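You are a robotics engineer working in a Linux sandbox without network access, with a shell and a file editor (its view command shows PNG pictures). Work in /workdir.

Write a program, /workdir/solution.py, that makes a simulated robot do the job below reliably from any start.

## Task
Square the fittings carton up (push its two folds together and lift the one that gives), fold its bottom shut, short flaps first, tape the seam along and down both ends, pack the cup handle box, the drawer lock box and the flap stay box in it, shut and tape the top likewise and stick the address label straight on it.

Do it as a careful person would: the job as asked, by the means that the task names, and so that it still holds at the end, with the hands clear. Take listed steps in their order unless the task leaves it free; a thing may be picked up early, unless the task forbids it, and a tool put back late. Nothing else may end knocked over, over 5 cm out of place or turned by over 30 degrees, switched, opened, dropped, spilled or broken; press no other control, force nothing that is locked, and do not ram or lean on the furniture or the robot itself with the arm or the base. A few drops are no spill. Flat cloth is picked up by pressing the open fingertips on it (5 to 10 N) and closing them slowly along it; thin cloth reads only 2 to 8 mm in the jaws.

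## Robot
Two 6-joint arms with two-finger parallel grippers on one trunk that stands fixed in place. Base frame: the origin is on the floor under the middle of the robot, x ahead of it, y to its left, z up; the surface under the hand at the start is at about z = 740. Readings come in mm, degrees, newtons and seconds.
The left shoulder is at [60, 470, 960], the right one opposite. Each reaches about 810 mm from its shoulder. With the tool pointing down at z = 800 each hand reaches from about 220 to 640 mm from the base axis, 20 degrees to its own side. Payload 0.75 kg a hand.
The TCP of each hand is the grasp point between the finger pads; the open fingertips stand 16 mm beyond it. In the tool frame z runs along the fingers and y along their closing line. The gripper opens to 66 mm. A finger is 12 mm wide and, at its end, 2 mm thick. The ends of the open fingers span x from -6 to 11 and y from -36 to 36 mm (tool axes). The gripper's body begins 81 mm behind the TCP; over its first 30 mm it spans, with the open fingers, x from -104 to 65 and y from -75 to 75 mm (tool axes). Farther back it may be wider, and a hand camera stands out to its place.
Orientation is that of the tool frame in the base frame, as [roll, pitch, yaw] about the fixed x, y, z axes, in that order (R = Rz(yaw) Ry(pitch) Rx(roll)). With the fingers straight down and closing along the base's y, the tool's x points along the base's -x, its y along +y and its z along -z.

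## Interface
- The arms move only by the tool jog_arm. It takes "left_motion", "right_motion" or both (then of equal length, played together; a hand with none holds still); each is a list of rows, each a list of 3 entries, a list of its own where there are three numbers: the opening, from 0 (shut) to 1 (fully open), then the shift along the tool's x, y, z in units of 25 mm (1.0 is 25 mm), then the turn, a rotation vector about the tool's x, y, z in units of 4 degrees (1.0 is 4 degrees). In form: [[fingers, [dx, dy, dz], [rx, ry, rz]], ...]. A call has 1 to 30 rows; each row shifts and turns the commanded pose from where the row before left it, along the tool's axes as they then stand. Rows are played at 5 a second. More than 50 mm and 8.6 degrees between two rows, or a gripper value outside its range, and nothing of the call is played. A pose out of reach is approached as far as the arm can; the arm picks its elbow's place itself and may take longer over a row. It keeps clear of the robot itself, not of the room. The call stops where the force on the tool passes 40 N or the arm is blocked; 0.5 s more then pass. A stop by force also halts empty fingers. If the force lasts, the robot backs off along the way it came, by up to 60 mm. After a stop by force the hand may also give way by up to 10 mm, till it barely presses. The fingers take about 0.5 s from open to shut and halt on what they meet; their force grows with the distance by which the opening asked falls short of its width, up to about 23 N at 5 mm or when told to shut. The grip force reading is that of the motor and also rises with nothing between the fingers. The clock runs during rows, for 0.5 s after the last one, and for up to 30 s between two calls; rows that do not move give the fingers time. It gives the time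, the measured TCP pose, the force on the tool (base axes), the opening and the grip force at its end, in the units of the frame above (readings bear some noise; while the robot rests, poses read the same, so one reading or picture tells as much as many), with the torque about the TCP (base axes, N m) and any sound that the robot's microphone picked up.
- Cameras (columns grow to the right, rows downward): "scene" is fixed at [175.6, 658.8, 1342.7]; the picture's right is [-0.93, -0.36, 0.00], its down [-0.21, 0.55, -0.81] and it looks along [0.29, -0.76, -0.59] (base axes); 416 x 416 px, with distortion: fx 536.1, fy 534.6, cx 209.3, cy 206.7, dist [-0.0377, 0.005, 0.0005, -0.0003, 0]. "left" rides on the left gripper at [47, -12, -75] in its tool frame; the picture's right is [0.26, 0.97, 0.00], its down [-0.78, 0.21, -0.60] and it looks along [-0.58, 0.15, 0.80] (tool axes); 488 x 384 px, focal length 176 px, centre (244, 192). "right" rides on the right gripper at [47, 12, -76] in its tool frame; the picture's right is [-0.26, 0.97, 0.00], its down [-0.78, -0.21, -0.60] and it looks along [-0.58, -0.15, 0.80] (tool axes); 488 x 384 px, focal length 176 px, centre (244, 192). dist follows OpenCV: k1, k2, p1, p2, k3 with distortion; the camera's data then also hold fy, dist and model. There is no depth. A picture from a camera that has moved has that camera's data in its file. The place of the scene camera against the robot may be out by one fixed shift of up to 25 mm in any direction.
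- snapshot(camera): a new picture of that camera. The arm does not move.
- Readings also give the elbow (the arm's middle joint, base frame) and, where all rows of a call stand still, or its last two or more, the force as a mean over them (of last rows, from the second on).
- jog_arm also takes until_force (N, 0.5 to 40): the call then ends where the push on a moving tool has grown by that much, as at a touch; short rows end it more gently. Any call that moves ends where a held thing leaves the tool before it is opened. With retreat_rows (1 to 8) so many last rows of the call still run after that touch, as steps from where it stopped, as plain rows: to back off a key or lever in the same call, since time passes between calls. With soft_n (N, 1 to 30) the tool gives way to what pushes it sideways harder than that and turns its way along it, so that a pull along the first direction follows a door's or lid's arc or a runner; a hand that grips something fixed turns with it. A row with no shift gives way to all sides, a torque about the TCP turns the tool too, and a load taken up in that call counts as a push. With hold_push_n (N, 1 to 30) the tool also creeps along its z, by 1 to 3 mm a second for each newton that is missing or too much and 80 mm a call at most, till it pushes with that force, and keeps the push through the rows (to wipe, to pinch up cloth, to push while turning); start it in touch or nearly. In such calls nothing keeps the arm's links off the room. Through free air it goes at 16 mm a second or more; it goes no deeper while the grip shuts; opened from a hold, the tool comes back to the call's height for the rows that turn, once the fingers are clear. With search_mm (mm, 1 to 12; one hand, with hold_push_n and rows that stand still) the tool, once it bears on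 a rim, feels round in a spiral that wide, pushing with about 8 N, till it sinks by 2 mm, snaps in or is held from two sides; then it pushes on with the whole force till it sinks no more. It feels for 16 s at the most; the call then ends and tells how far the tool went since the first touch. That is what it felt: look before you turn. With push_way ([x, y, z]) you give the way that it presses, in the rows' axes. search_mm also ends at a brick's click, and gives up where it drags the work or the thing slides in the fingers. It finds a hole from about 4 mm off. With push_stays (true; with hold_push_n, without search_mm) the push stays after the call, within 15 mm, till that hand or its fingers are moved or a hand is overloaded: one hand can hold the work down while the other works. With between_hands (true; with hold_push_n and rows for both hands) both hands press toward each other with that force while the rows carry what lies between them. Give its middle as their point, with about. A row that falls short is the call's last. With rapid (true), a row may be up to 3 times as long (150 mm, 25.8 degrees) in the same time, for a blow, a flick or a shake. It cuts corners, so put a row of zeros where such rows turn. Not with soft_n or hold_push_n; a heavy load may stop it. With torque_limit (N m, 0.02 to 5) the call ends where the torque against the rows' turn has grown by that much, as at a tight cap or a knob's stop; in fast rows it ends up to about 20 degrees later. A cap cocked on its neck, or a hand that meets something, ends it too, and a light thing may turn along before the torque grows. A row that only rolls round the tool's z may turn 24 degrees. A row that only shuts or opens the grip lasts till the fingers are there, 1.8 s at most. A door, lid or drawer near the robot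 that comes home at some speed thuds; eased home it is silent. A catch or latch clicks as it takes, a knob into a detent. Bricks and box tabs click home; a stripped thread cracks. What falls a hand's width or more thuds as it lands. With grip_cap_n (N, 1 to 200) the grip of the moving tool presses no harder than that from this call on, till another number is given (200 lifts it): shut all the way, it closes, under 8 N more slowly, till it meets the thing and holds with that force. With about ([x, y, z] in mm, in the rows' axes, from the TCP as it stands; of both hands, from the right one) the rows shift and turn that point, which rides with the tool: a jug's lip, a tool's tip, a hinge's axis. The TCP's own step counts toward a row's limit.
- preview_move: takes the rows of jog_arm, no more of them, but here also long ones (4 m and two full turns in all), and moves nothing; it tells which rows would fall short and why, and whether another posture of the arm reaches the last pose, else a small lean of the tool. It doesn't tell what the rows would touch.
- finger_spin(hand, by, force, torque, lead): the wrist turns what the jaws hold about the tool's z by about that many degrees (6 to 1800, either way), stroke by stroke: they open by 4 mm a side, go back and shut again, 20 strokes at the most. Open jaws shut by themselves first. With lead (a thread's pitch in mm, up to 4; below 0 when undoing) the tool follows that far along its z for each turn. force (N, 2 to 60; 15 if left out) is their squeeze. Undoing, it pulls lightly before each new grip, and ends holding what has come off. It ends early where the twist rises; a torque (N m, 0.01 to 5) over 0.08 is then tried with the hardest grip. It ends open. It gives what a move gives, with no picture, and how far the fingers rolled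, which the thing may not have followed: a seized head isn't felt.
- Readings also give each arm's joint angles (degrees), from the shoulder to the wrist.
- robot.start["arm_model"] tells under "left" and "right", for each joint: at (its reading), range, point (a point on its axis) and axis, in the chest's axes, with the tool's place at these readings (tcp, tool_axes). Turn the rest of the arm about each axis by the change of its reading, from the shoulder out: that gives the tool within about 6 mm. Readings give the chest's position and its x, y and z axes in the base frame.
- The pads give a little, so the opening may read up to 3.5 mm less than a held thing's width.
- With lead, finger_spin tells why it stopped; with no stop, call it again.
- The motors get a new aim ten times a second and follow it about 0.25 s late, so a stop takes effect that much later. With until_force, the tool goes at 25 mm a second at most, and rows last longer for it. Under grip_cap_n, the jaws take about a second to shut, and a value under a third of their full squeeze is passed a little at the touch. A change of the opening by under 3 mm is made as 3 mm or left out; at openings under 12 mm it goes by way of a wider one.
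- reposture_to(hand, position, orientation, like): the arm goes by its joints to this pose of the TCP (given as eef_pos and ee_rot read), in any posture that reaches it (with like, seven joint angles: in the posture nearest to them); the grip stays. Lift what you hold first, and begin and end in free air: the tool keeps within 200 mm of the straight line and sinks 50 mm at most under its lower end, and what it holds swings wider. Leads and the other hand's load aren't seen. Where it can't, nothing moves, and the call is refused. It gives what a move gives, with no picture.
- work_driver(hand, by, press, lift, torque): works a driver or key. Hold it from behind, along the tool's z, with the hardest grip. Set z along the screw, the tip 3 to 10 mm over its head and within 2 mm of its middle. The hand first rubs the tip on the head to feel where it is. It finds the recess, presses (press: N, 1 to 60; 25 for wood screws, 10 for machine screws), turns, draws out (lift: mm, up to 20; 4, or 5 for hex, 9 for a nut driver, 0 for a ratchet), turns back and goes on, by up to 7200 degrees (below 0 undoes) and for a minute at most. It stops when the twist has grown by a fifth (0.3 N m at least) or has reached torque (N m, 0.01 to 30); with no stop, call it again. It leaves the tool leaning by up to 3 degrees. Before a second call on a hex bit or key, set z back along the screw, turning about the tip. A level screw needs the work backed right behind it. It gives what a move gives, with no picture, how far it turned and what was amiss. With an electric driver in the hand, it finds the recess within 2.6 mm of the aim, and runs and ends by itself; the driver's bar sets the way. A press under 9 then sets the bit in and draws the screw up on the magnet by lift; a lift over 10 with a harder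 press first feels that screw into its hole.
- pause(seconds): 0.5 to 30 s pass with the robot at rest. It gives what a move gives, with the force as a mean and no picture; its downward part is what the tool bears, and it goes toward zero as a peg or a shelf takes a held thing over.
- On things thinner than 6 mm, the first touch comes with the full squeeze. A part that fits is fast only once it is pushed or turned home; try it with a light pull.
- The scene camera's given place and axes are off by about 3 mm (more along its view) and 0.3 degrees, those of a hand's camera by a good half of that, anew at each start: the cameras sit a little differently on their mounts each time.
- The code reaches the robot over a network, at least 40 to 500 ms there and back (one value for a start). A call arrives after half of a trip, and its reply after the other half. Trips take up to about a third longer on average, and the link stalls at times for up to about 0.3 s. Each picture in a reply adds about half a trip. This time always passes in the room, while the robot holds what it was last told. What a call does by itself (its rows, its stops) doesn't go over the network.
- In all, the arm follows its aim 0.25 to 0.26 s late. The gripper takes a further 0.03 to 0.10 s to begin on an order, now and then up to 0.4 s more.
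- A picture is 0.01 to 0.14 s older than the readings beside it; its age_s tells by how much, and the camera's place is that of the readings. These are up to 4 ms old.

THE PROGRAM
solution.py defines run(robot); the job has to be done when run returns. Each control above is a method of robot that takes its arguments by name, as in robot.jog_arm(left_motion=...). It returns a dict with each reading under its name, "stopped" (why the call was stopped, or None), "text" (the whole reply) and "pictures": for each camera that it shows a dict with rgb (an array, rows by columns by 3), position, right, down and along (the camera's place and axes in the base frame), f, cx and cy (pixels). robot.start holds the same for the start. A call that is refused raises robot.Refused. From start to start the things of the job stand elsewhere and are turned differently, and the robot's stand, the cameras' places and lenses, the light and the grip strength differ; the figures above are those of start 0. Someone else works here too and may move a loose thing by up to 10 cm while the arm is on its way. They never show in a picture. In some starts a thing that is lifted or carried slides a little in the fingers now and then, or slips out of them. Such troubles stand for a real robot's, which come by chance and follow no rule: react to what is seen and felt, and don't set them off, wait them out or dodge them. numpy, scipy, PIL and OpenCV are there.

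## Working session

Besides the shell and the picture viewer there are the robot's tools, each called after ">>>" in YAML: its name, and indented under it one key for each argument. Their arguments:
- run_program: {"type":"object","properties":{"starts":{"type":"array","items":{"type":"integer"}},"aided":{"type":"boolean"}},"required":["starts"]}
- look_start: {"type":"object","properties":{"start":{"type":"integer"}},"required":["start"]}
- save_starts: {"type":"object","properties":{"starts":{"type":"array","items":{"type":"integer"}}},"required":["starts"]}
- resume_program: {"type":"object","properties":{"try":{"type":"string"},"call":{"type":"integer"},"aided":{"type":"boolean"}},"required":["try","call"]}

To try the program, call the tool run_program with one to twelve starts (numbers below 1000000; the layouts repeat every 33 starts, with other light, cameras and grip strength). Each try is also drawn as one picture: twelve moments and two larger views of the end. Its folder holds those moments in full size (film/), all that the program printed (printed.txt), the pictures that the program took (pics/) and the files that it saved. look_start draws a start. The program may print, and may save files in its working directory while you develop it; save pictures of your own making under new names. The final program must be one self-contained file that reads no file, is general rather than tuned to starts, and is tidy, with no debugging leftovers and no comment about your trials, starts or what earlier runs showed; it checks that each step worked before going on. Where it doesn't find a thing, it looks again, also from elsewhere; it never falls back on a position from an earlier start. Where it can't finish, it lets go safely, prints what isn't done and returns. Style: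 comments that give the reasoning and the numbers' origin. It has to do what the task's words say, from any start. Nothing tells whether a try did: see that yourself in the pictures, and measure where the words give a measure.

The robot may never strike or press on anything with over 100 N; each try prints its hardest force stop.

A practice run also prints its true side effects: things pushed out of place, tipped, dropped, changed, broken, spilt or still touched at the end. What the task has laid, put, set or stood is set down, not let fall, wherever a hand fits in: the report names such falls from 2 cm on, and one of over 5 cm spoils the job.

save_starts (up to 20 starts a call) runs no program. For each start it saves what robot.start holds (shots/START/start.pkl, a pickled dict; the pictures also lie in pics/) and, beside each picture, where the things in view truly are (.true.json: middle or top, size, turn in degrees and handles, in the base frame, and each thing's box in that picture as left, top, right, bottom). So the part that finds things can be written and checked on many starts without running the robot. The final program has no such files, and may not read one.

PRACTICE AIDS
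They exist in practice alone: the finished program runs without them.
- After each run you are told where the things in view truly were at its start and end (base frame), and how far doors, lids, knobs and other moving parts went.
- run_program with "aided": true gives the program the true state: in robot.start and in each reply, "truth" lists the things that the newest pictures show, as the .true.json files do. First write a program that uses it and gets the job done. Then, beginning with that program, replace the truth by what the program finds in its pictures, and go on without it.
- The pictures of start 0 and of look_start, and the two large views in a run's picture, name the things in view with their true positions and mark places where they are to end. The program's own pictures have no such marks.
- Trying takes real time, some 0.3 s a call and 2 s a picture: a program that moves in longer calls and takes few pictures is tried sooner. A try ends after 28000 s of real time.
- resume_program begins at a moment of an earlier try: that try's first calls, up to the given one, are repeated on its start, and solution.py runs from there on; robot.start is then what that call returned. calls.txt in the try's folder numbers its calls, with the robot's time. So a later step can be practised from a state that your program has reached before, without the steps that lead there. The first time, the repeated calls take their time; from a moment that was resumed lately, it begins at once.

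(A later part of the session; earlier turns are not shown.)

```bash
cd /workdir && cat src/5_carton.py
```

```text
TOUCH = 746.0   # leaning fingertips touch the table at this height


def route(script, arm):
    return [aim for plan, _ in script for aim in plan.get(arm, ())]


def shifted(script, by):
    return [({arm: [aim.moved(by.get(arm, 0)) for aim in aims] for arm, aims in plan.items()}, mm) for plan, mm in script]


class Folder(Bench):
    """Moving and folding the carton. A script is a list of (plan, mm a row): its first plan leads through
    free air to just short of the carton. Scripts depend on the carton's place alone, so they also serve to
    find a place where the hands can do them."""

    guesses = ()      # the states that the carton may be in, if it has been touched since it was last seen
    creased = False   # whether the upper short flaps have been creased
    holder = None     # the hand that must hold its short flap down

    def see(self):
        """Looks at the carton from both ends."""
        if self.guesses:
            block = self.guesses[0].block()
            target, way = block.at(z=TABLE + max(block.height - 70, 0)), np.clip(wrap(block.yaw - 100, 180) + 100, 70, 135)
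            self.views = self.look({arm: self.vantage(arm, target, way + 90 + 90 * arm.side, 40) for arm in self.arms})
            self.carton, self.guesses = find_carton(self.views, *self.guesses), ()
        return self.carton

    def fits(self, script):
        return script and all(self.clear(aims) and reachable(arm, aims, 4) for arm in self.arms if (aims := route(script, arm)))

    def suits(self, carton, *scripts):
        """It stands with its middle well on the table, touches nothing, and the hands can do these scripts."""
        rim = carton.block().rim()
        return (carton.x > self.near_edge + 80 and all(thing.distance(rim) > 8 for thing in self.obstacles())
                and all(self.fits(script(carton)) for script in scripts))

    def place_for(self, scripts, xy, yaw):
        """The place nearest to xy that suits with 8 mm to spare, which is how well the carton can be set down."""
        for shift in sorted(product(range(-60, 121, 10), range(-150, 151, 10)), key=size):
            if all(self.suits(self.carton.put(np.add(xy, shift) + spare, yaw), *scripts) for spare in ((8, 0), (-8, 0), (0, 8), (0, -8))):
                return self.carton.put(np.add(xy, shift), yaw)
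        raise Hitch("there is no room to work on the carton")

    def in_place(self, scripts, xy, yaw):
        """Whether the carton lies well for these scripts. If not, it is moved towards a place where it does."""
        carton = self.carton
        if abs(wrap(carton.yaw - yaw)) < 6 and self.suits(carton, *scripts):
            return True
        shut = bool(carton.long_left + carton.long_right > 20)
        goal = self.place_for(scripts + [lambda there: self.sliding(there, there)] * shut, xy, carton.yaw + wrap(yaw - carton.yaw))
        if carton.shear < 60:
            self.drag_carton(goal)
        elif carton.lying:
            self.work(self.carrying(carton, goal, (90, 90) if carton.lower_shut else (-90, -90), (0, 0), 25 * Z), goal)
        elif shut:
            self.slide(goal)
        else:
            self.work(self.towing(carton, goal), goal)
        return False

    def begin(self, script, *outcomes):
        """Goes to the beginning of a script and makes sure that the carton is still there."""
        plan = script[0][0]
        self.rest(*(arm for arm in self.arms if arm not in plan))
        self.guesses = (self.carton,)
        self.body.enter({arm: route(script, arm) for arm in plan})
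        self.approach(plan)
        demand(still_there(self.pictures(*plan), self.carton), "the carton has been moved")
        self.guesses = *outcomes, self.carton

    def perform(self, script, **options):
        for plan, mm in script:
            self.move(plan, mm, 5, **options)

    def work(self, script, *outcomes):
        self.begin(script, *outcomes)
        self.perform(script[1:])

    # ---- moving it

    def drag_carton(self, goal):
        """The flat carton is drawn by its top. Two hands turn it by 50 degrees at a time;
        if the left one can't reach, the right one fetches it."""
        carton, by = self.carton, np.clip(goal.yaw - self.carton.yaw, -50, 50)
        top, goal = TABLE + 10, goal._replace(yaw=carton.yaw + by)
        middles = {share: carton.towards(goal, share).middle for share in np.linspace(0, 1, 5)}
        routes = {arm: self.pressing(arm, [middle + 100 * arm.side * heading(90 + by * (share - 0.5)) for share, middle in middles.items()],
                                     top, tilts=(30, 45, 55, 15)) for arm in self.arms}
        if not all(routes.values()):
            routes, goal = {self.right: self.pressing(self.right, middles.values(), top)}, goal._replace(yaw=carton.yaw)
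            demand(routes[self.right], "the carton is out of reach")
        self.begin([({arm: [aims[0].moved(Z * 90)] for arm, aims in routes.items()}, 35)], goal)
        self.drag(routes, 5)

    def sliding(self, carton, goal):
        """With its long flaps folded it has no handle: the fingers stand astride two opposite corners."""
        def corner(arm, share, out=0, up=0):
            there = carton.towards(goal, share)
            reach = (there.u * LONG + diagonal * SHORT * heading(there.yaw - there.shear)) * arm.side / 2
            return Aim(there.middle + reach + unit(reach) * (out - 11) + Z * (up - 10), lean(-unit(reach), tilt), 30)

        for tilt, diagonal in product((40, 25), (1, -1)):
            script = [(self.both(corner, (0, 22, 130), (0, 22)), 30), (self.both(corner, (0,)), 8),
                      (self.both(corner, *zip(np.linspace(0, 1, 7)[1:])), 12), (self.both(corner, (1, 22)), 12),
                      (self.both(corner, (1, 22, 130)), 35)]
            if self.fits(script):
                return script
        return None

    def slide(self, goal):
        for share in (1, 0.6, 0.3):
            stage = self.carton.towards(goal, share)
            if script := self.sliding(self.carton, stage):
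                return self.work(script, stage)
        raise Hitch("the carton's corners are out of reach")

    def towing(self, carton, goal):
        """The right hand pinches the near long flap. That turns an open carton without shearing it."""
        def pinch(share, up, gap):
            there = carton.towards(goal, share)
            return Aim(there.top - there.n * 77 + Z * (42 + up), lean(there.u, 0), gap)

        return [({self.right: [pinch(*station) for station in stations]}, mm) for stations, mm in (
            ([(0, 75, 40), (0, 45, 40)], 35), ([(0, 0, 40)], 15), ([(0, 0, 0)] * 3, 15),
            ([(share, 0.5, 0) for share in np.linspace(0, 1, 7)[1:]], 15), ([(1, 0, 33)] * 3, 15), ([(1, 70, 33)], 30))]

    def carrying(self, carton, goal, rolls, lifts, hold):
        """The open fingertips of both hands clamp the short walls, `hold` off their middle, and carry the carton
        or roll it about the line between them, just clear of the table. The hands come in `lifts` off the level;
        from about 15 degrees on they hold far less well."""
        corners = np.concatenate(carton.parts()) - carton.middle - hold
        end = goal.middle + turn(Z, goal.yaw - carton.yaw) @ turn(carton.u, rolls[1] - rolls[0]) @ hold

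        def clamp(arm, share, up, apart, force=0):
            roll, lift = (a + (b - a) * share for a, b in (rolls, lifts))
            u, lowest = carton.towards(goal, share).u, (corners @ turn(carton.u, roll - rolls[0])[2]).min()
            p = point((carton.middle + hold) * (1 - share) + end * share, TABLE - lowest + up)
            return Aim(p + u * arm.side * apart, turn(u, roll) @ lean(-u * arm.side, 90 - lift), JAWS, -u * arm.side * force)

        return [(self.both(clamp, (0, 80, 150), (0, 0, 135)), 35),
                (self.both(clamp, (0, 0, 116), (0, 0, 112, 15)), 8),
                (self.both(clamp, *((share, 12, 112, 15) for share in np.linspace(0, 1, 7))), 12),
                (self.both(clamp, (1, 0, 112, 15)), 6),
                (self.both(clamp, (1, 0, 112), (1, 0, 140)), 10),
                (self.both(clamp, (1, 110, 170)), 35)]

    def rolled(self, carton):
        """A quarter turn: the tube onto its top flaps, and once its bottom is taped, back and over onto that."""
        if carton.lying:
            return carton._replace(lying=0, shear=90, yaw=90)
        return Carton(carton.x, carton.y, 90, lying=1, lower_shut=1)

    def rolling(self, carton, goal=None):
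        """Fingertips spread along the 150 mm of the walls hold the open tube square; across them, it would fold up.
        When it lies it is held high, for the fingers' rail then stands on end."""
        hold = carton.lying * (25 * Z + 20 * carton.lower_shut * carton.n)
        first = -90 if carton.lying and not carton.lower_shut else 90
        return self.carrying(carton, goal or self.rolled(carton), (first, 0), (0, 12), hold)

    def roll(self):
        if self.in_place([self.rolling], (320, -165), 90):
            carton, rolled = self.carton, self.rolled(self.carton)
            # As it is stood up, it is also taken as far as can be towards the middle, where the flaps are folded.
            goals = [rolled.put((max(315, self.near_edge + 92), y), 90) for y in np.arange(-40, carton.y, -20) if carton.lying]
            goal = next((goal for goal in goals if self.suits(goal) and self.fits(self.rolling(carton, goal))), rolled)
            self.work(self.rolling(carton, goal), goal)

    # ---- squaring it

    def squaring(self, carton):
        """The left fingertips hold one fold on the table, the right ones push against the other and lift it.
        The creases spring back by 45 degrees, so the walls are bent on to their stop at 135: the hands keep
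        squeezing the two folds together while the carton rocks up on the fold between them."""
        u, first = carton.u, max(carton.shear - 5, 0)
        held = point(carton, TOUCH + 1.5) + u * (112 + 75 * cos(carton.shear))
        pivot = point(held - u * 222, 744)

        def press(arm, angle, inwards, up=0):
            if arm is self.left:
                return Aim(held - u * min(inwards if angle == first else 10, 10) + Z * up, lean(-u, 48), JAWS)
            return Aim(pivot + Z * (max(151 * sin(angle), 3.5) + up) + u * (inwards - 151 * cos(angle)), lean(u, 40), JAWS)

        def squeeze(arm, angle, rocked, lift, inwards=3, up=0):
            wall, foot = Z * sin(angle - rocked) - u * cos(angle - rocked), pivot - 12 * u - Z
            folds = foot + 222 * (u * cos(rocked) + Z * sin(rocked)) + 7 * wall, foot + 150 * wall
            along = unit(folds[1] - folds[0]) * inwards
            if arm is self.left:
                R = lean(-u, 90 - lift)
                return Aim(folds[0] + along + 6 * R[:, 0] + Z * up, R, JAWS)
            return Aim(folds[1] - along + Z * up / 3, lean(u, 40 + 0.7 * rocked), JAWS)

        lifting = ((10, 20), (20, 20), (30, 20), (40, 15), (50, 5), (70, 0), (85, 0), (97, 0))
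        return [(self.both(press, (first, -14, 120), (first, -14, 25)), 35),
                (self.both(press, (first, -14)), 8),
                (self.both(press, (first, 10)), 5),
                (self.both(press, *(station for station in lifting if station[0] > first)), 8),
                (self.both(squeeze, (104, 6, 33), (112, 12, 22), (122, 17, 12), (132, 21, 6), (137, 22, 5, 8)), 7),
                (self.both(squeeze, (125, 15, 14), (112, 7, 28), (100, 1, 38), (90, 0, 40, 0), (84, 0, 40, -10)), 7),
                (self.both(squeeze, (84, 0, 40, -55, 150)), 35)]

    def square(self):
        def opened(carton, shear=83):
            return carton.put(point(carton, 0) + carton.u * (75 * (cos(carton.shear) - cos(shear)) - 12), carton.yaw)._replace(shear=shear)

        if self.in_place([self.squaring, lambda carton: self.rolling(opened(carton))], (325, -230), 90):
            script = self.squaring(self.carton)
            self.begin(script, opened(self.carton), opened(self.carton, 35))
            if self.carton.shear < 15:
                # The folds are only 7 mm thick, so the fingertips feel for the table.
                # Then they keep just off it: leaning as they do, they would dig in.
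                self.bear({arm: aims[0] for arm, aims in script[1][0].items()}, 3)
                script = shifted(script, {arm: Z * (self.body.pose(arm)[0][2] - TOUCH) for arm in self.arms})
                self.approach({arm: [aims[0].moved(Z * 8), aims[0].moved(Z)] for arm, aims in script[1][0].items()}, mm=5)
            self.perform(script[2:] if self.carton.shear < 15 else script[1:])

    def truing(self, carton):
        """Fingers astride the two sharp corners of the standing tube push these together, 12 degrees past square."""
        def corner(arm, off, out=0, up=0):
            diagonal = carton.u * (LONG + SHORT * sin(off)) + carton.n * SHORT * cos(off) * (1 if carton.shear < 90 else -1)
            way = unit(diagonal) * arm.side
            return Aim(carton.middle + way * (size(diagonal) / 2 - 10 + out) + Z * (28 + up), lean(-way, 62), 30)

        off = abs(carton.shear - 90)
        return [(self.both(corner, (off, 50, 90), (off, 35)), 35),
                (self.both(corner, (off,), (-12,), (0, 10)), 6),
                (self.both(corner, (0, 35), (0, 60, 100)), 30)]

    def true_up(self):
        if self.in_place([self.truing], (345, -150), 120 if self.carton.shear < 90 else 60):
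            self.work(self.truing(self.carton), self.carton._replace(shear=90))

    # ---- folding the flaps

    def folding_short(self, carton):
        """Each hand's inner finger folds a short flap in. A flap springs back to about half the angle that it was
        bent to, so the jaws then straddle the wall and pinch the flap against it: from 165 degrees it ends level."""
        def straddle(arm, out, up, gap=56, tilt=0, push=np.zeros(2)):
            way = carton.u * arm.side
            R = turn(np.cross(Z, way), tilt)
            return Aim(carton.middle + way * out + Z * (HINGE_SHORT + up) + R @ way * gap / 2, R @ lean(carton.n, 0), gap,
                       -way * push[0] - Z * push[1])

        def fold(arm, angle):
            far, face = 50 - angle / 8, np.array([cos(angle), sin(angle)])
            return straddle(arm, *(111 - far * sin(angle), far * cos(angle)) + 4 * face, 56, 18 - angle / 7, 3 * face)

        return [(self.both(straddle, (160, 110, 56, 18), (140, 55, 56, 18)), 35),
                (self.both(straddle, (121, 50, 56, 18)), 10),
                (self.both(fold, *zip(range(15, 91, 15))), 10),
                (self.both(straddle, (71, -10), (71, -33)), 8),
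                (self.both(straddle, (86, -33, 30), *[(99, -33, 14)] * 3), 4),
                (self.both(straddle, (71, -33), (71, -33), (71, 37), (100, 110, 56, 20)), 10)]

    def fold_short_flaps(self):
        if self.in_place([self.folding_short], (325, -60), 90):
            script = self.folding_short(self.carton)
            self.begin(script, self.carton._replace(short=88))
            self.perform(script[1:-1])
            # A box in its way keeps a flap from being creased far enough: then the jaws stay wider.
            widest = max(self.arms, key=self.body.gap)
            self.holder = widest if self.body.gap(widest) > 18 else None
            self.perform(script[-1:])
            self.creased = True

    def on_long_flap(self, carton, arm, angle, force, far, off=4, along=0):
        out = carton.n * arm.side
        way, face = Z * cos(angle) - out * sin(angle), out * cos(angle) + Z * sin(angle)
        return Aim(carton.middle + Z * HINGE_LONG + out * 77 + way * far + face * (off + angle / 30) + along * carton.u,
                   lean(-Y * arm.side, 45), 0, -face * force)

    def catching(self, carton):
        """A short flap that stands over 8 degrees high jams the long ones. One hand holds it level, and the carton
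        with it, while the other bends a long flap so far that it stays over it."""
        holder, other = self.holder, self.arms[self.holder is self.left]

        def hold(up, force=0):
            return Aim(carton.middle + (90 * carton.u + 35 * carton.n) * holder.side + Z * (HINGE_SHORT + 2 + up), lean(carton.n, 0), 28, -force * Z)

        def fold(*stations):
            return {other: [self.on_long_flap(carton, other, *station, along=30 * holder.side) for station in stations]}

        return [({holder: [hold(100), hold(40)], **fold((0, 0, 125, 30), (0, 0, 64, 30))}, 35), ({holder: [hold(15), hold(0, 12)]}, 6),
                *((fold((angle, min(angle / 7, 6.5), 64)), 6) for angle in (0, 15, 30, 45, 60)),
                (fold((45, 3, 64), (25, 0, 64), (0, 0, 125, 30)), 10), ({holder: [hold(0), hold(130)]}, 20)]

    def folding_long(self, carton):
        """Both long flaps at once, so that the pushes cancel: they take 7 N each, and the carton weighs about 1 N."""
        def fold(*stations):
            return self.both(lambda arm, *station: self.on_long_flap(carton, arm, *station), *stations)

        return [(fold((0, 0, 125, 30), (0, 0, 62, 30)), 35),
                *((fold((angle, 7.5 * min(angle / 12, 1), 64 - angle / 10)), 6) for angle in (0, 10, 18, 27, 38, 50, 63, 77, 90)),
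                (fold((90, 5, 55), (75, 4, 55), (60, 2, 55), (40, 0, 55, 8), (30, 0, 70, 40)), 10)]

    def fold_long_flaps(self):
        """The carton is first turned to where it will be taped, for with these flaps folded it is harder to move."""
        scripts = [self.catching] * bool(self.holder) + [self.folding_long]
        if self.in_place([*scripts, self.taping], (355, -115), 135):
            carton = self.carton
            for script in (script(carton) for script in scripts):
                self.begin(script, carton._replace(long_left=47, long_right=47))
                extra = 0.0
                for plan, mm in script[1:]:
                    self.move({arm: [aim._replace(push=aim.push - carton.n * extra * (arm is self.left) * (aim.push @ carton.n < -1))
                                     for aim in aims] for arm, aims in plan.items()}, mm)
                    # The left arm is pushed across its first joint, which is soft: it adds 0.14 N for each mm that it trails.
                    extra += 0.14 * self.body.lag(self.left) @ carton.n * (self.left.aim.push @ carton.n < -1)
                    self.creased = abs(self.body.force(self.right) @ carton.n) < 18
                    demand(self.creased, "the long flaps jam on the short ones")
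```

```bash
cd /workdir && cat src/1_motion.py
```

```text
from contextlib import suppress
from itertools import combinations, islice, product
from typing import NamedTuple

import cv2
import numpy as np
from scipy.optimize import minimize
from scipy.sparse import csr_matrix
from scipy.sparse.csgraph import connected_components
from scipy.spatial.transform import Rotation

X, Y, Z = np.eye(3)
TABLE = 740.0


class Hitch(Exception):
    """A step did not go as planned. The caller backs off, looks again and retries."""


def demand(condition, trouble):
    if not condition:
        raise Hitch(trouble)


# ---------------------------------------------------------------- geometry

def sin(degrees):
    return np.sin(np.radians(degrees))


def cos(degrees):
    return np.cos(np.radians(degrees))


def wrap(degrees, period=360.0):
    return (degrees + period / 2) % period - period / 2


def size(v):
    return float(np.linalg.norm(v))


def unit(v):
    return np.asarray(v, float) / size(v)


def point(xy, z):
    return np.array([xy[0], xy[1], z], float)


def heading(degrees):
    return np.array([cos(degrees), sin(degrees), 0.0])


def bearing(v):
    return float(np.degrees(np.arctan2(v[1], v[0])))


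def turn(axis, degrees):
    x, y, z = unit(axis)
    K = np.array([[0, -z, y], [z, 0, -x], [-y, x, 0]])
    return np.eye(3) + sin(degrees) * K + (1 - cos(degrees)) * K @ K


def rotation(vector):
    return Rotation.from_rotvec(vector, degrees=True).as_matrix()


def rotation_vector(R):
    return Rotation.from_matrix(R).as_rotvec(degrees=True)


def frame(z, x):
    z = unit(z)
    x = unit(x - z * (x @ z))
    return np.column_stack([x, np.cross(z, x), z])


def lean(way, degrees, camera_up=False):
    """Fingers down, tipped towards the level direction `way`, the jaws closing across it."""
    up = way * cos(degrees) + Z * sin(degrees)
    return frame(way * sin(degrees) - Z * cos(degrees), up if camera_up else -up)


def between(a, b, share):
    return a[0] + (b[0] - a[0]) * share, a[1] @ rotation(rotation_vector(a[1].T @ b[1]) * share)


def steps(a, b, mm, degrees):
    return int(np.ceil(max(size(b[0] - a[0]) / mm, size(rotation_vector(a[1].T @ b[1])) / degrees, 1)))


# ---------------------------------------------------------------- arms

TIPS = 16.0     # the fingertips stand this far beyond the TCP
JAWS = 66.0     # widest opening


class Aim(NamedTuple):
    """A waypoint: the place of the fingertips' middle, the tool's axes, the opening in mm
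    (None: as it is), a force to put on the work, and where it acts, measured from the tips."""
    p: np.ndarray
    R: np.ndarray
    gap: float = None
    push: np.ndarray = np.zeros(3)
    at: np.ndarray = np.zeros(3)

    def moved(self, by):
        return self._replace(p=self.p + by)

    def opened(self, gap):
        return self._replace(gap=gap)


class Arm:
    """One arm: its links and ranges (those of the robot's arm_model), and what it was last told."""
    LOW = np.array([-175.0, -104, 26, -175, -105, -175])   # the elbow is kept 15 degrees off straight
    HIGH = np.array([175.0, 70, 178, 175, 126, 175])
    UPPER, FORE, HAND = np.array([60.0, 0, 300]), 300.0, 199.7 + TIPS
    GIVE = np.array([0.6, 0.25, 0.27, 0.5, 0.4, 3.5])   # degrees per N m, measured by pressing

    def __init__(self, name):
        self.name = name
        self.side = 1 if name == "left" else -1
        self.shoulder = np.array([60.0, 470.0 * self.side, 960.0])
        self.offset = np.zeros(6)    # true joint angles less the readings
        self.mount = np.zeros(6)     # the camera's true seat against the given one: mm, degrees
        self.trim = np.zeros(6)      # the lag that the friction model leaves over
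        self.drift = np.zeros(6)     # the way in which each joint last moved, -1 to 1
        self.cast = np.zeros(3)      # the camera's colour cast
        self.load = 0.0, np.zeros(3)   # the weight in the jaws, and its middle in the tool's axes
        self.aim = self.q = self.command = None

    def chain(self, q):
        """The tips' pose, with a point on each joint's axis and that axis."""
        s = -self.side
        R1 = turn(Z, s * q[0])
        R2 = R1 @ turn(Y, q[1])
        R3 = R2 @ turn(Y, q[2])
        R4 = R3 @ turn(Z, s * q[3])
        R = R4 @ turn(Y, q[4]) @ turn(Z, s * q[5])
        elbow = self.shoulder + R2 @ self.UPPER
        wrist = elbow + R3[:, 2] * self.FORE
        points = np.array([self.shoulder, self.shoulder, elbow, elbow, wrist, wrist])
        axes = np.array([s * Z, R1[:, 1], R1[:, 1], s * R3[:, 2], R4[:, 1], s * R[:, 2]])
        return wrist + R[:, 2] * self.HAND, R, points, axes

    def solve(self, p, R):
        """The joint angles for a pose, with the wrist bent either way; none if out of reach."""
        s, w = -self.side, p - R[:, 2] * self.HAND - self.shoulder
        a, b, d = size(self.UPPER), self.FORE, size(w)
        if d > a + b - 3:
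            return []
        kink = np.arctan2(self.UPPER[0], self.UPPER[2])
        q2 = np.arctan2(size(w[:2]), w[2]) - np.arccos((a * a + d * d - b * b) / (2 * a * d)) - kink
        q3 = np.pi - np.arccos((a * a + b * b - d * d) / (2 * a * b)) + kink
        M = (turn(Z, bearing(w)) @ turn(Y, np.degrees(q2 + q3))).T @ R
        return [np.degrees([s * np.arctan2(w[1], w[0]), q2, q3, s * np.arctan2(k * M[1, 2], k * M[0, 2]),
                            k * np.arccos(np.clip(M[2, 2], -1, 1)), s * np.arctan2(k * M[2, 1], -k * M[2, 0])])
                for k in (1, -1)]

    def room(self, q):
        """Degrees to the nearest joint end, or to the straight wrist, where the arm can't follow."""
        return min((q - self.LOW).min(), (self.HIGH - q).min(), abs(q[4]) - 8)

    def follow(self, q, aims):
        """The least room on straight lines from the joint angles q through the aims."""
        least, last = self.room(q), self.chain(q)[:2]
        for aim in aims:
            n = steps(last, aim, 40, 8)
            for k in range(1, n + 1):
                options = self.solve(*between(last, aim, k / n))
                if not options or np.abs(options[int(q[4] < 0)] - q).max() > 70:
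                    return -np.inf
                q = options[int(q[4] < 0)]
                least = min(least, self.room(q))
            last = aim
        return least

    def told(self, q, aim):
        """The pose to ask for so that the soft joints end at q, pushing as the aim says."""
        p, R, points, axes = self.chain(q)
        elbow, wrist = points[2], points[4]
        # Link masses in kg and the lags in degrees are fitted to readings of free moves:
        # each joint trails by its friction, the shoulder's growing with the weight that it bears.
        masses = ((0.8, 0.3 * self.shoulder + 0.7 * elbow), (0.75, (elbow + wrist) / 2), (1.05, wrist + R[:, 2] * 66))
        weight = 9.81e-3 * sum(m * (c - self.shoulder) @ np.cross(axes[1], Z) for m, c in masses)
        lag = -self.drift * np.array([0.08, 0.065 * weight + 0.22, 0.45, 0.0, 0.2, 0.1])
        lag[1] += 0.065 * weight - 0.1
        for force, at in ((aim.push, aim.at), (Z * self.load[0], R @ self.load[1])):
            lag -= self.GIVE * np.sum(axes * np.cross((p + at - points) / 1000, force), axis=1)
        p, R = self.chain(q - self.offset - lag - self.trim)[:2]
        return p - R[:, 2] * TIPS, R


class Body:
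    """Both arms, moved in the true base frame."""

    def __init__(self, robot):
        self.robot, self.reply, self.heard = robot, robot.start, ""
        self.left, self.right = self.arms = Arm("left"), Arm("right")
        self.take_stock()

    def joints(self, arm):
        return np.delete(self.reply[arm.name + "_joint angles"], 2)   # the third is a dummy

    def read(self, arm):
        return (np.array(self.reply[arm.name + "_eef_pos"]),
                Rotation.from_euler("xyz", self.reply[arm.name + "_ee_rot"], degrees=True).as_matrix())

    def gap(self, arm):
        return self.reply[arm.name + "_opening"]

    def force(self, arm):
        return np.array(self.reply[arm.name + "_wrist_force"])

    def pose(self, arm):
        """Where the fingertips truly are."""
        p, R = self.read(arm)
        return corrected(arm, self.joints(arm), arm.offset, p + R[:, 2] * TIPS, R)

    def lag(self, arm):
        """How far the point at which the hand pushes is from where it should be."""
        p, R = self.pose(arm)
        return p + R @ arm.aim.R.T @ arm.aim.at - arm.aim.p - arm.aim.at

    def take_stock(self, *arms):
        """At the start and after a stop the commanded pose is the measured one."""
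        for arm in arms or self.arms:
            arm.command = self.read(arm)
            self.reckon(arm)

    def reckon(self, arm):
        arm.q, arm.aim = self.joints(arm) + arm.offset, Aim(*self.pose(arm), arm.aim.gap if arm.aim else JAWS)

    def trim(self, *arms):
        """In free air, what a hand falls short by is added to its later commands."""
        for arm in arms or self.arms:
            arm.trim = np.clip(arm.trim + self.joints(arm) + arm.offset - arm.q, -2.5, 2.5)

    def call(self, name, **arguments):
        try:
            self.reply = getattr(self.robot, name)(**arguments)
        except self.robot.Refused as refusal:
            raise Hitch(f"{name} was refused: {refusal}") from None
        self.heard += self.reply.get("heard", "")

    def move(self, plan, mm=35, degrees=7, rest=1, holding=None, **options):
        """Takes each arm of the plan through its aims on straight lines, the arms in step, at so
        many mm and degrees a row. `holding` is the width of a thing that must stay in the jaws."""
        plan = {arm: [aims] if isinstance(aims, Aim) else list(aims) for arm, aims in plan.items()}
        count = max(map(len, plan.values()))
        plan = {arm: aims + aims[-1:] * (count - len(aims)) for arm, aims in plan.items()}
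        for _ in range(4):
            rows = self.lay_out(plan, mm, degrees, rest)
            leg = self.play(rows, options)
            demand(not holding or min(map(self.gap, plan)) > holding - 9, "the thing has left the fingers")
            if leg is None:
                return
            # Springy card or a box just let go counts as a held thing leaving: go on from there.
            plan = {arm: aims[leg:] for arm, aims in plan.items()}
        raise Hitch("the move keeps being stopped")

    def lay_out(self, plan, mm, degrees, rest):
        """Rows of (number of the leg, {arm: (aim, joint angles)})."""
        rows, last = [], {arm: (arm.aim, arm.q) for arm in plan}
        for leg, ends in enumerate(zip(*plan.values())):
            begins = [last[arm][0] for arm in plan]
            n = max(steps(a, b, mm, degrees) for a, b in zip(begins, ends))
            for share in np.arange(1, n + 1) / n:
                for arm, a, b in zip(plan, begins, ends):
                    aim = Aim(*between(a, b, share), a.gap if b.gap is None else b.gap,
                              a.push + (b.push - a.push) * share, a.at + (b.at - a.at) * share)
                    options = arm.solve(aim.p, aim.R)
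                    if not options:
                        raise Hitch(f"the {arm.name} hand can't reach {aim.p.round()}")
                    last[arm] = aim, min(options, key=lambda q: size(q - last[arm][1]))
                rows.append((leg, dict(last)))
        return rows + rows[-1:] * rest

    def play(self, rows, options):
        """Plays the rows; gives the leg at which a held thing left the tool, if one did."""
        while rows:
            arms, legs = list(rows[0][1]), []
            before = {arm: (arm.aim, arm.q, arm.command, arm.drift) for arm in arms}
            motions = {arm.name + "_motion": [] for arm in arms}
            while rows and len(legs) <= 27:
                (leg, row), rows = rows[0], rows[1:]
                told = {}
                for arm, (aim, q) in row.items():
                    arm.drift = np.clip(arm.drift + (q - arm.q) / 0.4, -1, 1)
                    arm.aim, arm.q, told[arm] = aim, q, arm.told(q, aim)
                n = max(steps(arm.command, told[arm], 49, 8.4) for arm in arms)
                legs += [leg] * n
                for arm in arms:
                    for k in range(n, 0, -1):
                        (p0, R0), (p, R) = arm.command, between(arm.command, told[arm], 1 / k)
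                        motions[arm.name + "_motion"].append([float(arm.aim.gap / JAWS), (R0.T @ (p - p0) / 25).tolist(),
                                                              (rotation_vector(R0.T @ R) / 4).tolist()])
                        arm.command = p, R
            try:
                self.call("jog_arm", **motions, **options)
            except Hitch:
                for arm, state in before.items():
                    arm.aim, arm.q, arm.command, arm.drift = state
                raise
            stopped = self.reply["stopped"]
            short = [text for key, text in self.reply.items() if "out of reach" in key]
            if stopped:
                self.take_stock()
                if "held thing" not in stopped:
                    raise Hitch(stopped)
                return legs[int(stopped.split("row ")[1].split()[0].strip(":")) - 1]
            if short:
                self.take_stock(*arms)
                raise Hitch(short[0])
        return None

    def enter(self, plan, **options):
        """Brings each arm through free air to the first of its aims, with the wrist bent the way
        that leaves room for the others too. If no straight line leads there, it goes by its joints."""
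        straight = {}
        for arm, aims in plan.items():
            aims = [aims] if isinstance(aims, Aim) else aims
            if arm.follow(arm.q, aims) > 3:
                if steps(arm.aim, aims[0], 0.1, 0.1) > 1 or aims[0].gap not in (None, arm.aim.gap):
                    straight[arm] = aims[0]
                continue
            postures = [(min(arm.follow(q, aims[1:]), 20) - size(q - arm.q) / 50, q) for q in arm.solve(*aims[0][:2])]
            room, q = max(postures, key=lambda posture: posture[0], default=(-np.inf, None))
            if room < -8:
                raise Hitch(f"the {arm.name} hand can't work at {aims[0].p.round()}")
            arm.drift, arm.trim = np.clip((q - arm.q) / 0.4, -1, 1), np.zeros(6)
            aim = aims[0].opened(arm.aim.gap)
            p, R = arm.told(q, aim)
            self.call("reposture_to", hand=arm.name, position=p.tolist(), like=np.insert(q - arm.offset, 2, 0).tolist(),
                      orientation=Rotation.from_matrix(R).as_euler("xyz", degrees=True).tolist())
            if self.reply["stopped"]:
                self.take_stock()
                raise Hitch(self.reply["stopped"])
            arm.aim, arm.q, arm.command = aim, q, (p, R)
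            if aims[0].gap not in (None, aim.gap):
                straight[arm] = aims[0]
        if straight:
            self.move(straight, **options)

    def picture(self, arm):
        return View(self.robot.snapshot(camera=arm.name)["pictures"][arm.name], arm, self)


def corrected(arm, readings, offset, p, R):
    """A pose that rides on the hand, moved from where the motors place it to where it is."""
    p0, R0 = arm.chain(readings)[:2]
    p1, R1 = arm.chain(readings + offset)[:2]
    return p1 + R1 @ R0.T @ (p - p0), R1 @ R0.T @ R
```

```bash
cd /workdir && cat src/3_things.py
```

```text
# ---------------------------------------------------------------- the things and their shapes

CORNERS = np.array(list(product((-0.5, 0.5), repeat=3)))
RING = np.array([(cos(a), sin(a), z) for a in range(0, 360, 15) for z in (-0.5, 0.5)])
BOXES = {"blue": (85, 52, 40), "red": (90, 45, 35), "green": (100, 55, 42)}   # in the order of packing
BOX_NAMES = {"blue": "drawer lock box", "red": "flap stay box", "green": "cup handle box"}


def placed(parts, p, R):
    return [p + corners @ R.T for corners in parts]


class Block(NamedTuple):
    """A cuboid that stands on the table, its length along the yaw."""
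    x: float
    y: float
    yaw: float
    length: float
    width: float
    height: float

    def at(self, along=0.0, across=0.0, z=TABLE):
        return point(self, z) + heading(self.yaw) * along + heading(self.yaw + 90) * across

    def corners(self):
        return self.at(z=TABLE + self.height / 2) + CORNERS * self[3:] @ turn(Z, self.yaw).T

    def rim(self):
        """Points round its foot."""
        return np.array([self.at(a * self.length, b * self.width) for side in (-0.5, 0.5)
                         for share in np.linspace(-0.5, 0.5, 9) for a, b in ((side, share), (share, side))])

    def distance(self, points):
        beyond = np.abs((points - self.at(z=TABLE + self.height / 2)) @ turn(Z, self.yaw)) - np.divide(self[3:], 2)
        return float(np.linalg.norm(np.maximum(beyond, 0), axis=-1).min())


# Points on the outside of a hand, from the fingertips: a finger's wedge, with the jaws shut, and the rest.
FINGER = np.array([(x * (8 + 0.35 * back), 3 + 0.4 * back, -back) for back in range(0, 73, 8) for x in (-1, 0, 1)])
HAND = np.array([*product((0, 43), range(-75, 76, 25), [-97]),                 # the fingers' rail
                 *product([65], (-25, 25), [-97]),                             # the camera
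                 *product([-104], (-22, 22), (-116, -156)),                    # the housing opposite it
                 *product((-30, 30), (-30, 30), (-140, -180, -220, -245))])    # the wrist


def hand(aims):
    return np.concatenate([aim.p + points @ aim.R.T for aim in aims
                           for finger in [FINGER + Y * aim.gap / 2] for points in (finger, finger * (1, -1, 1), HAND)])


# The carton's walls are 220 and 150 long and 101 high; the flaps are 76 deep and the board 3 thick.
LONG, SHORT, FLAP = 220.0, 150.0, 76.0
HINGE_LONG, HINGE_SHORT = 50.5, 47.0   # from the walls' middle
STRAIGHT, SHUT = (0, 0, 0), (90, 90, 90)


def carton_parts(shear, upper, lower):
    """Walls and flaps round the z axis, the long walls along x. Shear is the angle at the first fold:
    0 flat, 90 square. upper and lower tell how far the short flaps and each long one are folded."""
    slant = SHORT * heading(180 - shear)
    folds = np.array([X * LONG, X * LONG + slant, slant, 0 * X]) - (X * LONG + slant) / 2
    parts = [folds]   # what is seen through the tube takes on its colour, so it counts as closed
    for k in range(4):
        a, b = folds[k], folds[(k + 1) % 4]
        along = unit(b - a)
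        out, hinge = np.array([along[1], -along[0], 0]), HINGE_LONG if k % 2 else HINGE_SHORT
        middle, length = (a + b) / 2 + 1.5 * out, size(b - a)
        parts.append(middle + CORNERS @ [along * (length + 3), out * 3, Z * 2 * hinge])
        for up, angles in ((Z, upper), (-Z, lower)):
            angle = angles[(0, 1, 0, 2)[k]]
            way, face = up * cos(angle) - out * sin(angle), out * cos(angle) + up * sin(angle)
            parts.append(middle + up * hinge + way * FLAP / 2 + CORNERS @ [along * (length - 4), face * 3, way * FLAP])
    return parts


class Carton(NamedTuple):
    """The carton, with its long walls along the yaw. It stands with one end up, or it lies on a long
    wall: then `upper` is the end that points away from the robot when the yaw is 90."""
    x: float
    y: float
    yaw: float
    shear: float = 90.0
    short: float = 0.0        # how far the upper flaps are folded
    long_left: float = 0.0
    long_right: float = 0.0
    lying: float = 0.0
    lower_shut: float = 0.0

    @property
    def u(self):
        return heading(self.yaw)

    @property
    def n(self):
        return heading(self.yaw - 90)

    @property
    def middle(self):
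        """The middle of the walls."""
        if self.lying:
            return point(self, TABLE + 3.5 + SHORT / 2 * sin(self.shear))
        return point(self, TABLE + (52.5 if self.lower_shut else 126.0))

    @property
    def top(self):
        """The middle of the upper end, once that is shut."""
        return self.middle + Z * (HINGE_LONG + 3.5)

    def block(self):
        """What it takes up of the room, flaps and all."""
        corners = (np.concatenate(self.parts()) - point(self, TABLE)) @ turn(Z, self.yaw)
        return Block(*self[:3], *2 * np.abs(corners[:, :2]).max(0), corners[:, 2].max())

    def parts(self):
        R = np.column_stack([self.u, Z, self.n]) if self.lying else turn(Z, self.yaw)
        return placed(carton_parts(self.shear, self[4:7], SHUT if self.lower_shut else STRAIGHT), self.middle, R)

    def put(self, xy, yaw):
        return self._replace(x=xy[0], y=xy[1], yaw=yaw)

    def towards(self, goal, share):
        x, y, yaw = np.add(self[:3], np.subtract(goal[:3], self[:3]) * share)
        return self.put((x, y), yaw)


# The tape gun in its own axes: from the handle's middle, x to the head, y to the side of the roll.
GUN = [CORNERS * (124, 20, 30) + (5, 0, 0), RING * (52, 52, 48) + (133, 26.5, 0)]
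ROLLER = np.array([236.0, -32.5, 0])


class Gun(NamedTuple):
    """The tape gun on the table; `side` is 1 with the roll on its left, -1 when it is turned over."""
    x: float
    y: float
    yaw: float
    side: float = 1.0

    def pose(self):
        return point(self, TABLE + 29), turn(Z, self.yaw) @ np.diag([1, self.side, self.side])

    def blocks(self):
        p, R = self.pose()
        return [Block(*(p + R @ middle)[:2], self.yaw, *sides) for middle, sides in (((3, 0, 0), (130, 20, 45)), ((160, 18, 0), (180, 130, 58)))]


def feeder_shape(numbers):
    """The dark feeder, 118 by 120 and 73 high, hidden in part by the label that sticks out at its front."""
    feeder = Block(*numbers, 116, 118, 73)
    return [feeder.corners()], [feeder.at(-26, 0, 815.5) + CORNERS * (114, 76, 0) @ turn(Z, feeder.yaw).T]


# ---------------------------------------------------------------- finding them

def find_table(views):
    """The table's near edge (x) and left edge (y): beyond them it is dark or coloured.
    What lies in the robot's shadow or out of sight isn't counted on."""
    grid, votes = level_grid((130, 560), (-450, 600), TABLE), -0.1
    for view in views:
        pale = np.where(view.saturation > 0.22, -1, np.clip((view.light - 0.52) / 0.1, -1, 1))
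        votes += view.sample(np.where(view.evidence("card", *BOXES) > 0, 0.1, pale), grid)
    votes = np.clip(votes, -1, 1)
    near = np.cumsum(votes[:140].sum(0)).argmin()
    left = np.cumsum(votes[:, near:].sum(1)).argmax()
    return grid[left, near, :2]


def find_feeder(views, xs, ys):
    match = Match(views, [view.darkness() for view in views], feeder_shape)
    numbers = max((match.best([(*xy, yaw) for yaw in range(-45, 46, 15)], (10, 10, 8), 2)
                   for xy in match.spots(45, 110, 4, xs, ys)), key=match.agreement)
    demand(match.agreement(numbers) > 0.5, "the label feeder isn't to be seen")
    return Block(*numbers, 118, 120, 75)


def find_box(views, colour, behind, near=None, floor=TABLE):
    """A box on any of its faces, hidden in part by the things that it may be behind; close to `near`, if that is given."""
    length, width, height = BOXES[colour]
    match = Match(views, [view.evidence(colour, filled=True, behind=behind) for view in views],
                  lambda box: ([Block(*box).corners() + Z * (floor - TABLE)],))
    if near:
        found = [match.refine(near, (6, 6, 6, 0, 0, 0))]
    else:
        faces = ((length, width, height), (length, height, width), (width, height, length))
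        found = [match.best([(*xy, yaw, *face) for yaw in range(0, 180, 30)], (8, 8, 15, 0, 0, 0), 2)
                 for xy in match.spots(floor - TABLE + 20, 60) for face in faces]
    box = max(found, key=match.agreement)
    demand(match.agreement(box) > 0.6, f"the {BOX_NAMES[colour]} isn't to be seen")
    return Block(*box)


def find_gun(views, near=None):
    match = Match(views, [view.evidence("red", "tape") for view in views], lambda gun: (placed(GUN, *Gun(*gun).pose()),))
    if near:
        gun = match.refine(near, (6, 6, 3, 0))
    else:   # the roll is what shows most
        gun = match.best([(*(xy - heading(yaw)[:2] * 125), yaw, side) for xy in match.spots(30, 100)
                          for yaw in range(0, 360, 20) for side in (1, -1)], (15, 15, 8, 0), 6)
    demand(match.agreement(gun) > 0.7, "the tape gun isn't to be seen")
    return Gun(gun[0], gun[1], wrap(gun[2]), gun[3])


def find_grasp(view, tips, axes, grasp):
    """Where the fingertips are on the gun that they hold. It may have slid between them, and turned."""
    def slipped(numbers):
        return grasp[0] + (numbers[0], 0, numbers[1]), turn(Y, numbers[2]) @ grasp[1]

    def shape(numbers):
        p, R = slipped(numbers)
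        return (placed(GUN, tips - axes @ R.T @ p, axes @ R.T),)

    match = Match([view], [view.evidence("red", "tape")], shape)
    numbers = match.best([(along, 0, by) for along in range(-90, 11, 10) for by in (-15, 0, 15)], (5, 4, 4))
    demand(match.agreement(numbers) > 0.8, "the tape gun isn't to be seen in the jaws")
    return slipped(numbers)


def find_carton(views, *expected, behind=()):
    """The carton in one of the expected states, near its expected place or else anywhere."""
    match = Match(views, [view.evidence("card", behind=behind) for view in views], lambda carton: (Carton(*carton).parts(),))

    def spread(carton):   # only long flaps that have been creased and aren't taped can stand at any angle
        loose = 8 * (10 < carton.long_left < 80)
        return 8, 8, 4, 0 if carton.lower_shut or carton.long_left > 80 else 4, 0, loose, loose, 0, 0

    # From its ends, a lying tube that leans one way looks much like one that leans the other.
    expected += tuple(carton._replace(shear=60) for carton in expected if carton.lying and carton.shear > 70 and not carton.lower_shut)
    found = [match.refine(carton, spread(carton)) for carton in expected]
    if max(map(match.agreement, found)) < 0.9:
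        found += [match.best([carton.put(xy, carton.yaw + by) for xy in match.spots(40, 200, 2) for by in range(-90, 90, 20)],
                             np.multiply(spread(carton), 2)) for carton in expected]
    carton = max(found, key=match.agreement)
    demand(match.agreement(carton) > 0.8, "the carton isn't to be seen as it should be")
    return Carton(*carton)


def find_flat_carton(views):
    """The flat carton, its yaw towards the fold that has the short wall on top. The outline is the same
    either way round; the slots between the flaps, 150 from that fold, tell which."""
    carton = find_carton(views, Carton(400, -250, 90, shear=3, lying=1))

    def slots(side):
        grid = np.array([[point(carton, 751) + carton.u * side * along + carton.n * across for along in range(25, 46)]
                         for across in (*range(-120, -60, 4), *range(60, 120, 4))])
        lights = [view.sample(view.light, grid) for view in views]
        return np.mean([1 - row.min() / np.median(row) for light in lights for row in light if row.min() > 0])

    return carton if slots(1) > slots(-1) else carton._replace(yaw=carton.yaw + 180)


def tape_seen(views, carton):
    """The taped shares of the seam and of the upper 30 mm of both end walls. Tape has a deeper colour
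    than the card beside it, or else it shines."""
    def share(line, views):
        grid = line + np.array([-8, 8, -45, 45])[:, None, None] * carton.n
        looks = [(view.sample(view.saturation, grid), view.sample(view.light, grid)) for view in views]
        return np.any([(deep[:2] > deep[2:].max(0) + 0.1) | (light[:2] > 1.15 * light[2:].max(0)) & (light[2:].min(0) > 0)
                       for deep, light in looks], 0).all(0).mean()

    legs = [share(carton.top + 113 * side * carton.u - np.outer(range(10, 31, 2), Z),
                  [view for view in views if (view.p - carton.top) @ carton.u * side > 113]) for side in (-1, 1)]
    return share(carton.top + np.outer(range(-100, 101, 4), carton.u), views), *legs


def still_there(views, carton):
    match = Match(views, [view.evidence("card") for view in views], lambda carton: (Carton(*carton).parts(),))
    seen = match.refine(carton, (6, 6, 3, 0, 0, 0, 0, 0, 0), 1)
    return match.agreement(seen) > 0.85 and size((seen - carton)[:3] * (1, 1, 2)) < 12
```

```bash
cd /workdir && cat dev.py && cat tmp/sub.py && cat lg.sh sl.sh
```

```text
"""development harness around core.py: logs calls, pictures, truth; checkpoints for resume"""
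import sys,os,pickle,glob,traceback,time
sys.path.insert(0,'/workdir')
import numpy as np, cv2, core
np.set_printoptions(precision=1,suppress=True,linewidth=160)
LOG=None; TAP=None
def say(*a):
    global LOG
    if LOG is None: LOG=open('log.txt','w',buffering=1)
    print(*a,file=LOG)
class Tap:
    def __init__(s,robot,n=0):
        global TAP; TAP=s
        s.robot=robot; s.start=robot.start; s.Refused=robot.Refused; s.n=n; s.truth={}; s.fresh={}; s.out=open('calls.pkl','wb'); s.note('start',{},s.start); s.body=None
        os.makedirs('my',exist_ok=True)
    def note(s,name,k,r):
        s.fresh={t['name']:t for t in r.get('truth') or []}; s.truth.update(s.fresh)
        pickle.dump((s.n,name,k,r),s.out); s.out.flush()
    def __getattr__(s,name):
        def f(**k):
            try: r=getattr(s.robot,name)(**k)
            except s.Refused as e: say('   REFUSED',name,e); raise
            s.n+=1; s.note(name,k,r)
            if name=='snapshot': cv2.imwrite(f"my/{s.n:03d}_{k['camera']}.png",r['pictures'][k['camera']]['rgb'][:,:,::-1])
            if r.get('stopped'): say('   STOP',r['stopped'][:110])
            for key in r:
                if 'out of reach' in key or key=='heard': say('  ',key[:24],r[key])
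            return r
        return f
def line(b,arms,tag=''):
    r=b.reply
    say(f"#{TAP.n} {tag}t{r['clock']:.0f}",' | '.join(f"{a.name[0]} {a.aim.p.round().astype(int)} e{b.lag(a).round().astype(int)} F{np.round(r.get(a.name+'_mean force',r[a.name+'_wrist_force'])).astype(int)} o{b.gap(a):.0f}" for a in arms))
_move=core.Body.move
def move(s,plan,*a,**k):
    try: return _move(s,plan,*a,**k)
    finally: line(s,list(plan))
core.Body.move=move
def load(run):
    d=run if os.path.isdir(run) else glob.glob(f'/workdir/runs/{run}*')[0]; f=open(d+'/calls.pkl','rb'); L=[]
    while True:
        try: L.append(pickle.load(f))
        except EOFError: return L

# ---- job harness
def tstate():
    o=[]
    for n,t in sorted(TAP.fresh.items()):
        if 'now' in t: o.append(n.replace('fittings carton ','').replace(' flap','').replace(' bottom','B').replace(' top','T').replace(' wall','W')+'=%g'%round(t['now']))
    t=TAP.fresh.get('fittings carton inside')
    return (f"in{np.round(t['top']).astype(int)} {t['yaw']:.0f} " if t else '')+' '.join(x for x in o if not x.endswith(('=0','=-0')))
def logged(name,extra=None):
    f=getattr(core,name)
    def g(*a,**k):
        try: r=f(*a,**k)
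        except core.Hitch as e: say('  ',name,'FAILED',e,AGREE[-1:]); overlay(name); raise
        say('  ',name,np.round(np.array(r,float),1),extra(a,r) if extra else ''); overlay(name); return r
    setattr(core,name,g)
def tr(n):
    t=TAP and TAP.truth.get(n); return f"true {t['handles'][0] if 'handles' in t else t['centre']} {t['yaw']} {t.get('tilt')}" if t else ''
AGREE=[]
_ag=core.Match.agreement
LASTM=[]
def ag(s,n): r=_ag(s,n); AGREE.append(r); LASTM[:]=[s,n]; return r
def overlay(name):
    if not LASTM or not TAP: return
    m,n=LASTM; ims=[]
    for v,l in list(zip(m.views,m.layers))[:4]:
        a=v.rgb[:,:,::-1].copy(); cv2.drawContours(a,cv2.findContours(v.outline(*m.shape(n)),cv2.RETR_LIST,cv2.CHAIN_APPROX_NONE)[0],-1,(0,255,0),1)
        ims.append(np.vstack([a[::1],cv2.cvtColor(((l+1)*127).astype(np.uint8),cv2.COLOR_GRAY2BGR)]))
    cv2.imwrite(f'my/ov_{TAP.n:03d}_{name}.jpg',np.hstack(ims)); LASTM.clear()
core.Match.agreement=ag
REF=[]
_rf=core.Match.refine
def rf(s,g,*a,**k): r=_rf(s,g,*a,**k); REF.append((r-np.array(g,float))[:3].round(1)); return r
core.Match.refine=rf
last=lambda:'agree %.2f '%AGREE[-1]
logged('find_carton',lambda a,r:last()+tstate()); logged('find_box',lambda a,r:last()+a[1]+' '+tr(core.BOX_NAMES[a[1]])); logged('find_gun',lambda a,r:last()+tr('red tape gun'))
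logged('find_feeder',lambda a,r:last()+tr('label feeder')); logged('find_table'); logged('calibrate'); logged('still_there',lambda a,r:last()+str(REF[-1]))
_fg=core.find_grasp
def fg(*a):
    try: r=_fg(*a)
    except core.Hitch: say('   find_grasp FAILED',AGREE[-1:]); overlay('grasp'); raise
    R=a[2]@r[1].T; say('   find_grasp',r[0].round(1),core.rotation_vector(r[1]@core.Taper.usual_grasp[1].T).round(1),last(),'handle',(a[1]-R@r[0]).round(),tr('red tape gun')); overlay('grasp'); return r
core.find_grasp=fg
for n in ('find_label','tape_seen','held_gun','held_label'):
    if hasattr(core,n): logged(n,lambda a,r,n=n:(last() if AGREE else '')+tr('address label' if 'label' in n else 'red tape gun'))
def checkpoint(job,tag):
    b=job.body; r=b.robot; b.robot=None; reply=b.reply; b.reply={k:v for k,v in reply.items() if k!='pictures'}; views=job.__dict__.pop('views',None)
    os.makedirs('cp',exist_ok=True); pickle.dump(job,open(f'cp/{TAP.n}.pkl','wb')); b.robot=r; job.views=views
    say(f'== CP {TAP.n} {tag} t{reply["clock"]:.0f}')
_next=core.Job.next_step; SEEN=[]
def next_step(s):
    checkpoint(s,''); r=_next(s); say('== STEP',r and r.__name__)
    SEEN.append(r and r.__name__)
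    if r and (r.__name__ in STOP or TAP.n>LIMIT or (MAXH<3 and SEEN[-7:]==[r.__name__]*7)): raise SystemExit
    return r
next_step.__name__='next_step'; core.Job.next_step=next_step
_wd=core.Hands.withdraw; HITCHES=[]
def withdraw(s):
    say('== HITCH',repr(sys.exc_info()[1])); HITCHES.append(1)
    if len(HITCHES)>MAXH: raise SystemExit
    _wd(s)
core.Hands.withdraw=withdraw
STOP=(); LIMIT=10**6; MAXH=3
def run(robot,resume=None,stop=(),maxh=3,limit=10**6,then=None):
    global STOP,MAXH,LIMIT; STOP,MAXH,LIMIT=stop,maxh,limit
    try:
        if resume:
            job=pickle.load(open(glob.glob(f'/workdir/runs/{resume[0]}*/cp/{resume[1]}.pkl')[0],'rb')); job.body.robot=Tap(robot,resume[1])
            then(job) if then else job.finish()
        else: core.run(Tap(robot))
    except SystemExit: say('== stopped')
    except Exception: say(traceback.format_exc()[-600:])
def sub(f,*pairs):
    f='/workdir/'+f; s=open(f).read()
    for a,b in pairs:
        assert s.count(a)==1,(f,a,s.count(a)); s=s.replace(a,b)
    open(f,'w').write(s)
#!/bin/bash
# lg.sh [run] [first] [count] : condensed log
d=$(ls -d /workdir/runs/${1:-[0-9]}* | sort | tail -1); cat $d/log.txt | sed 's/  */ /g; s/\[ /[/g; s/\. / /g; s/\.\]/]/g; s/ o66//g' | cut -c1-150 | tail -n +${2:-1} | head -${3:-60}; echo "($(wc -l < $d/log.txt) lines)"
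#!/bin/bash
# sl.sh [run] : only steps, finds, hitches
d=$(ls -d /workdir/runs/${1:-[0-9]}* | sort | tail -1); grep -v "^#\|still_there 1" $d/log.txt | sed 's/  */ /g; s/\[ /[/g; s/\. / /g; s/\.\]/]/g' | cut -c1-170 | tail -n +${2:-1} | head -${3:-60}
```

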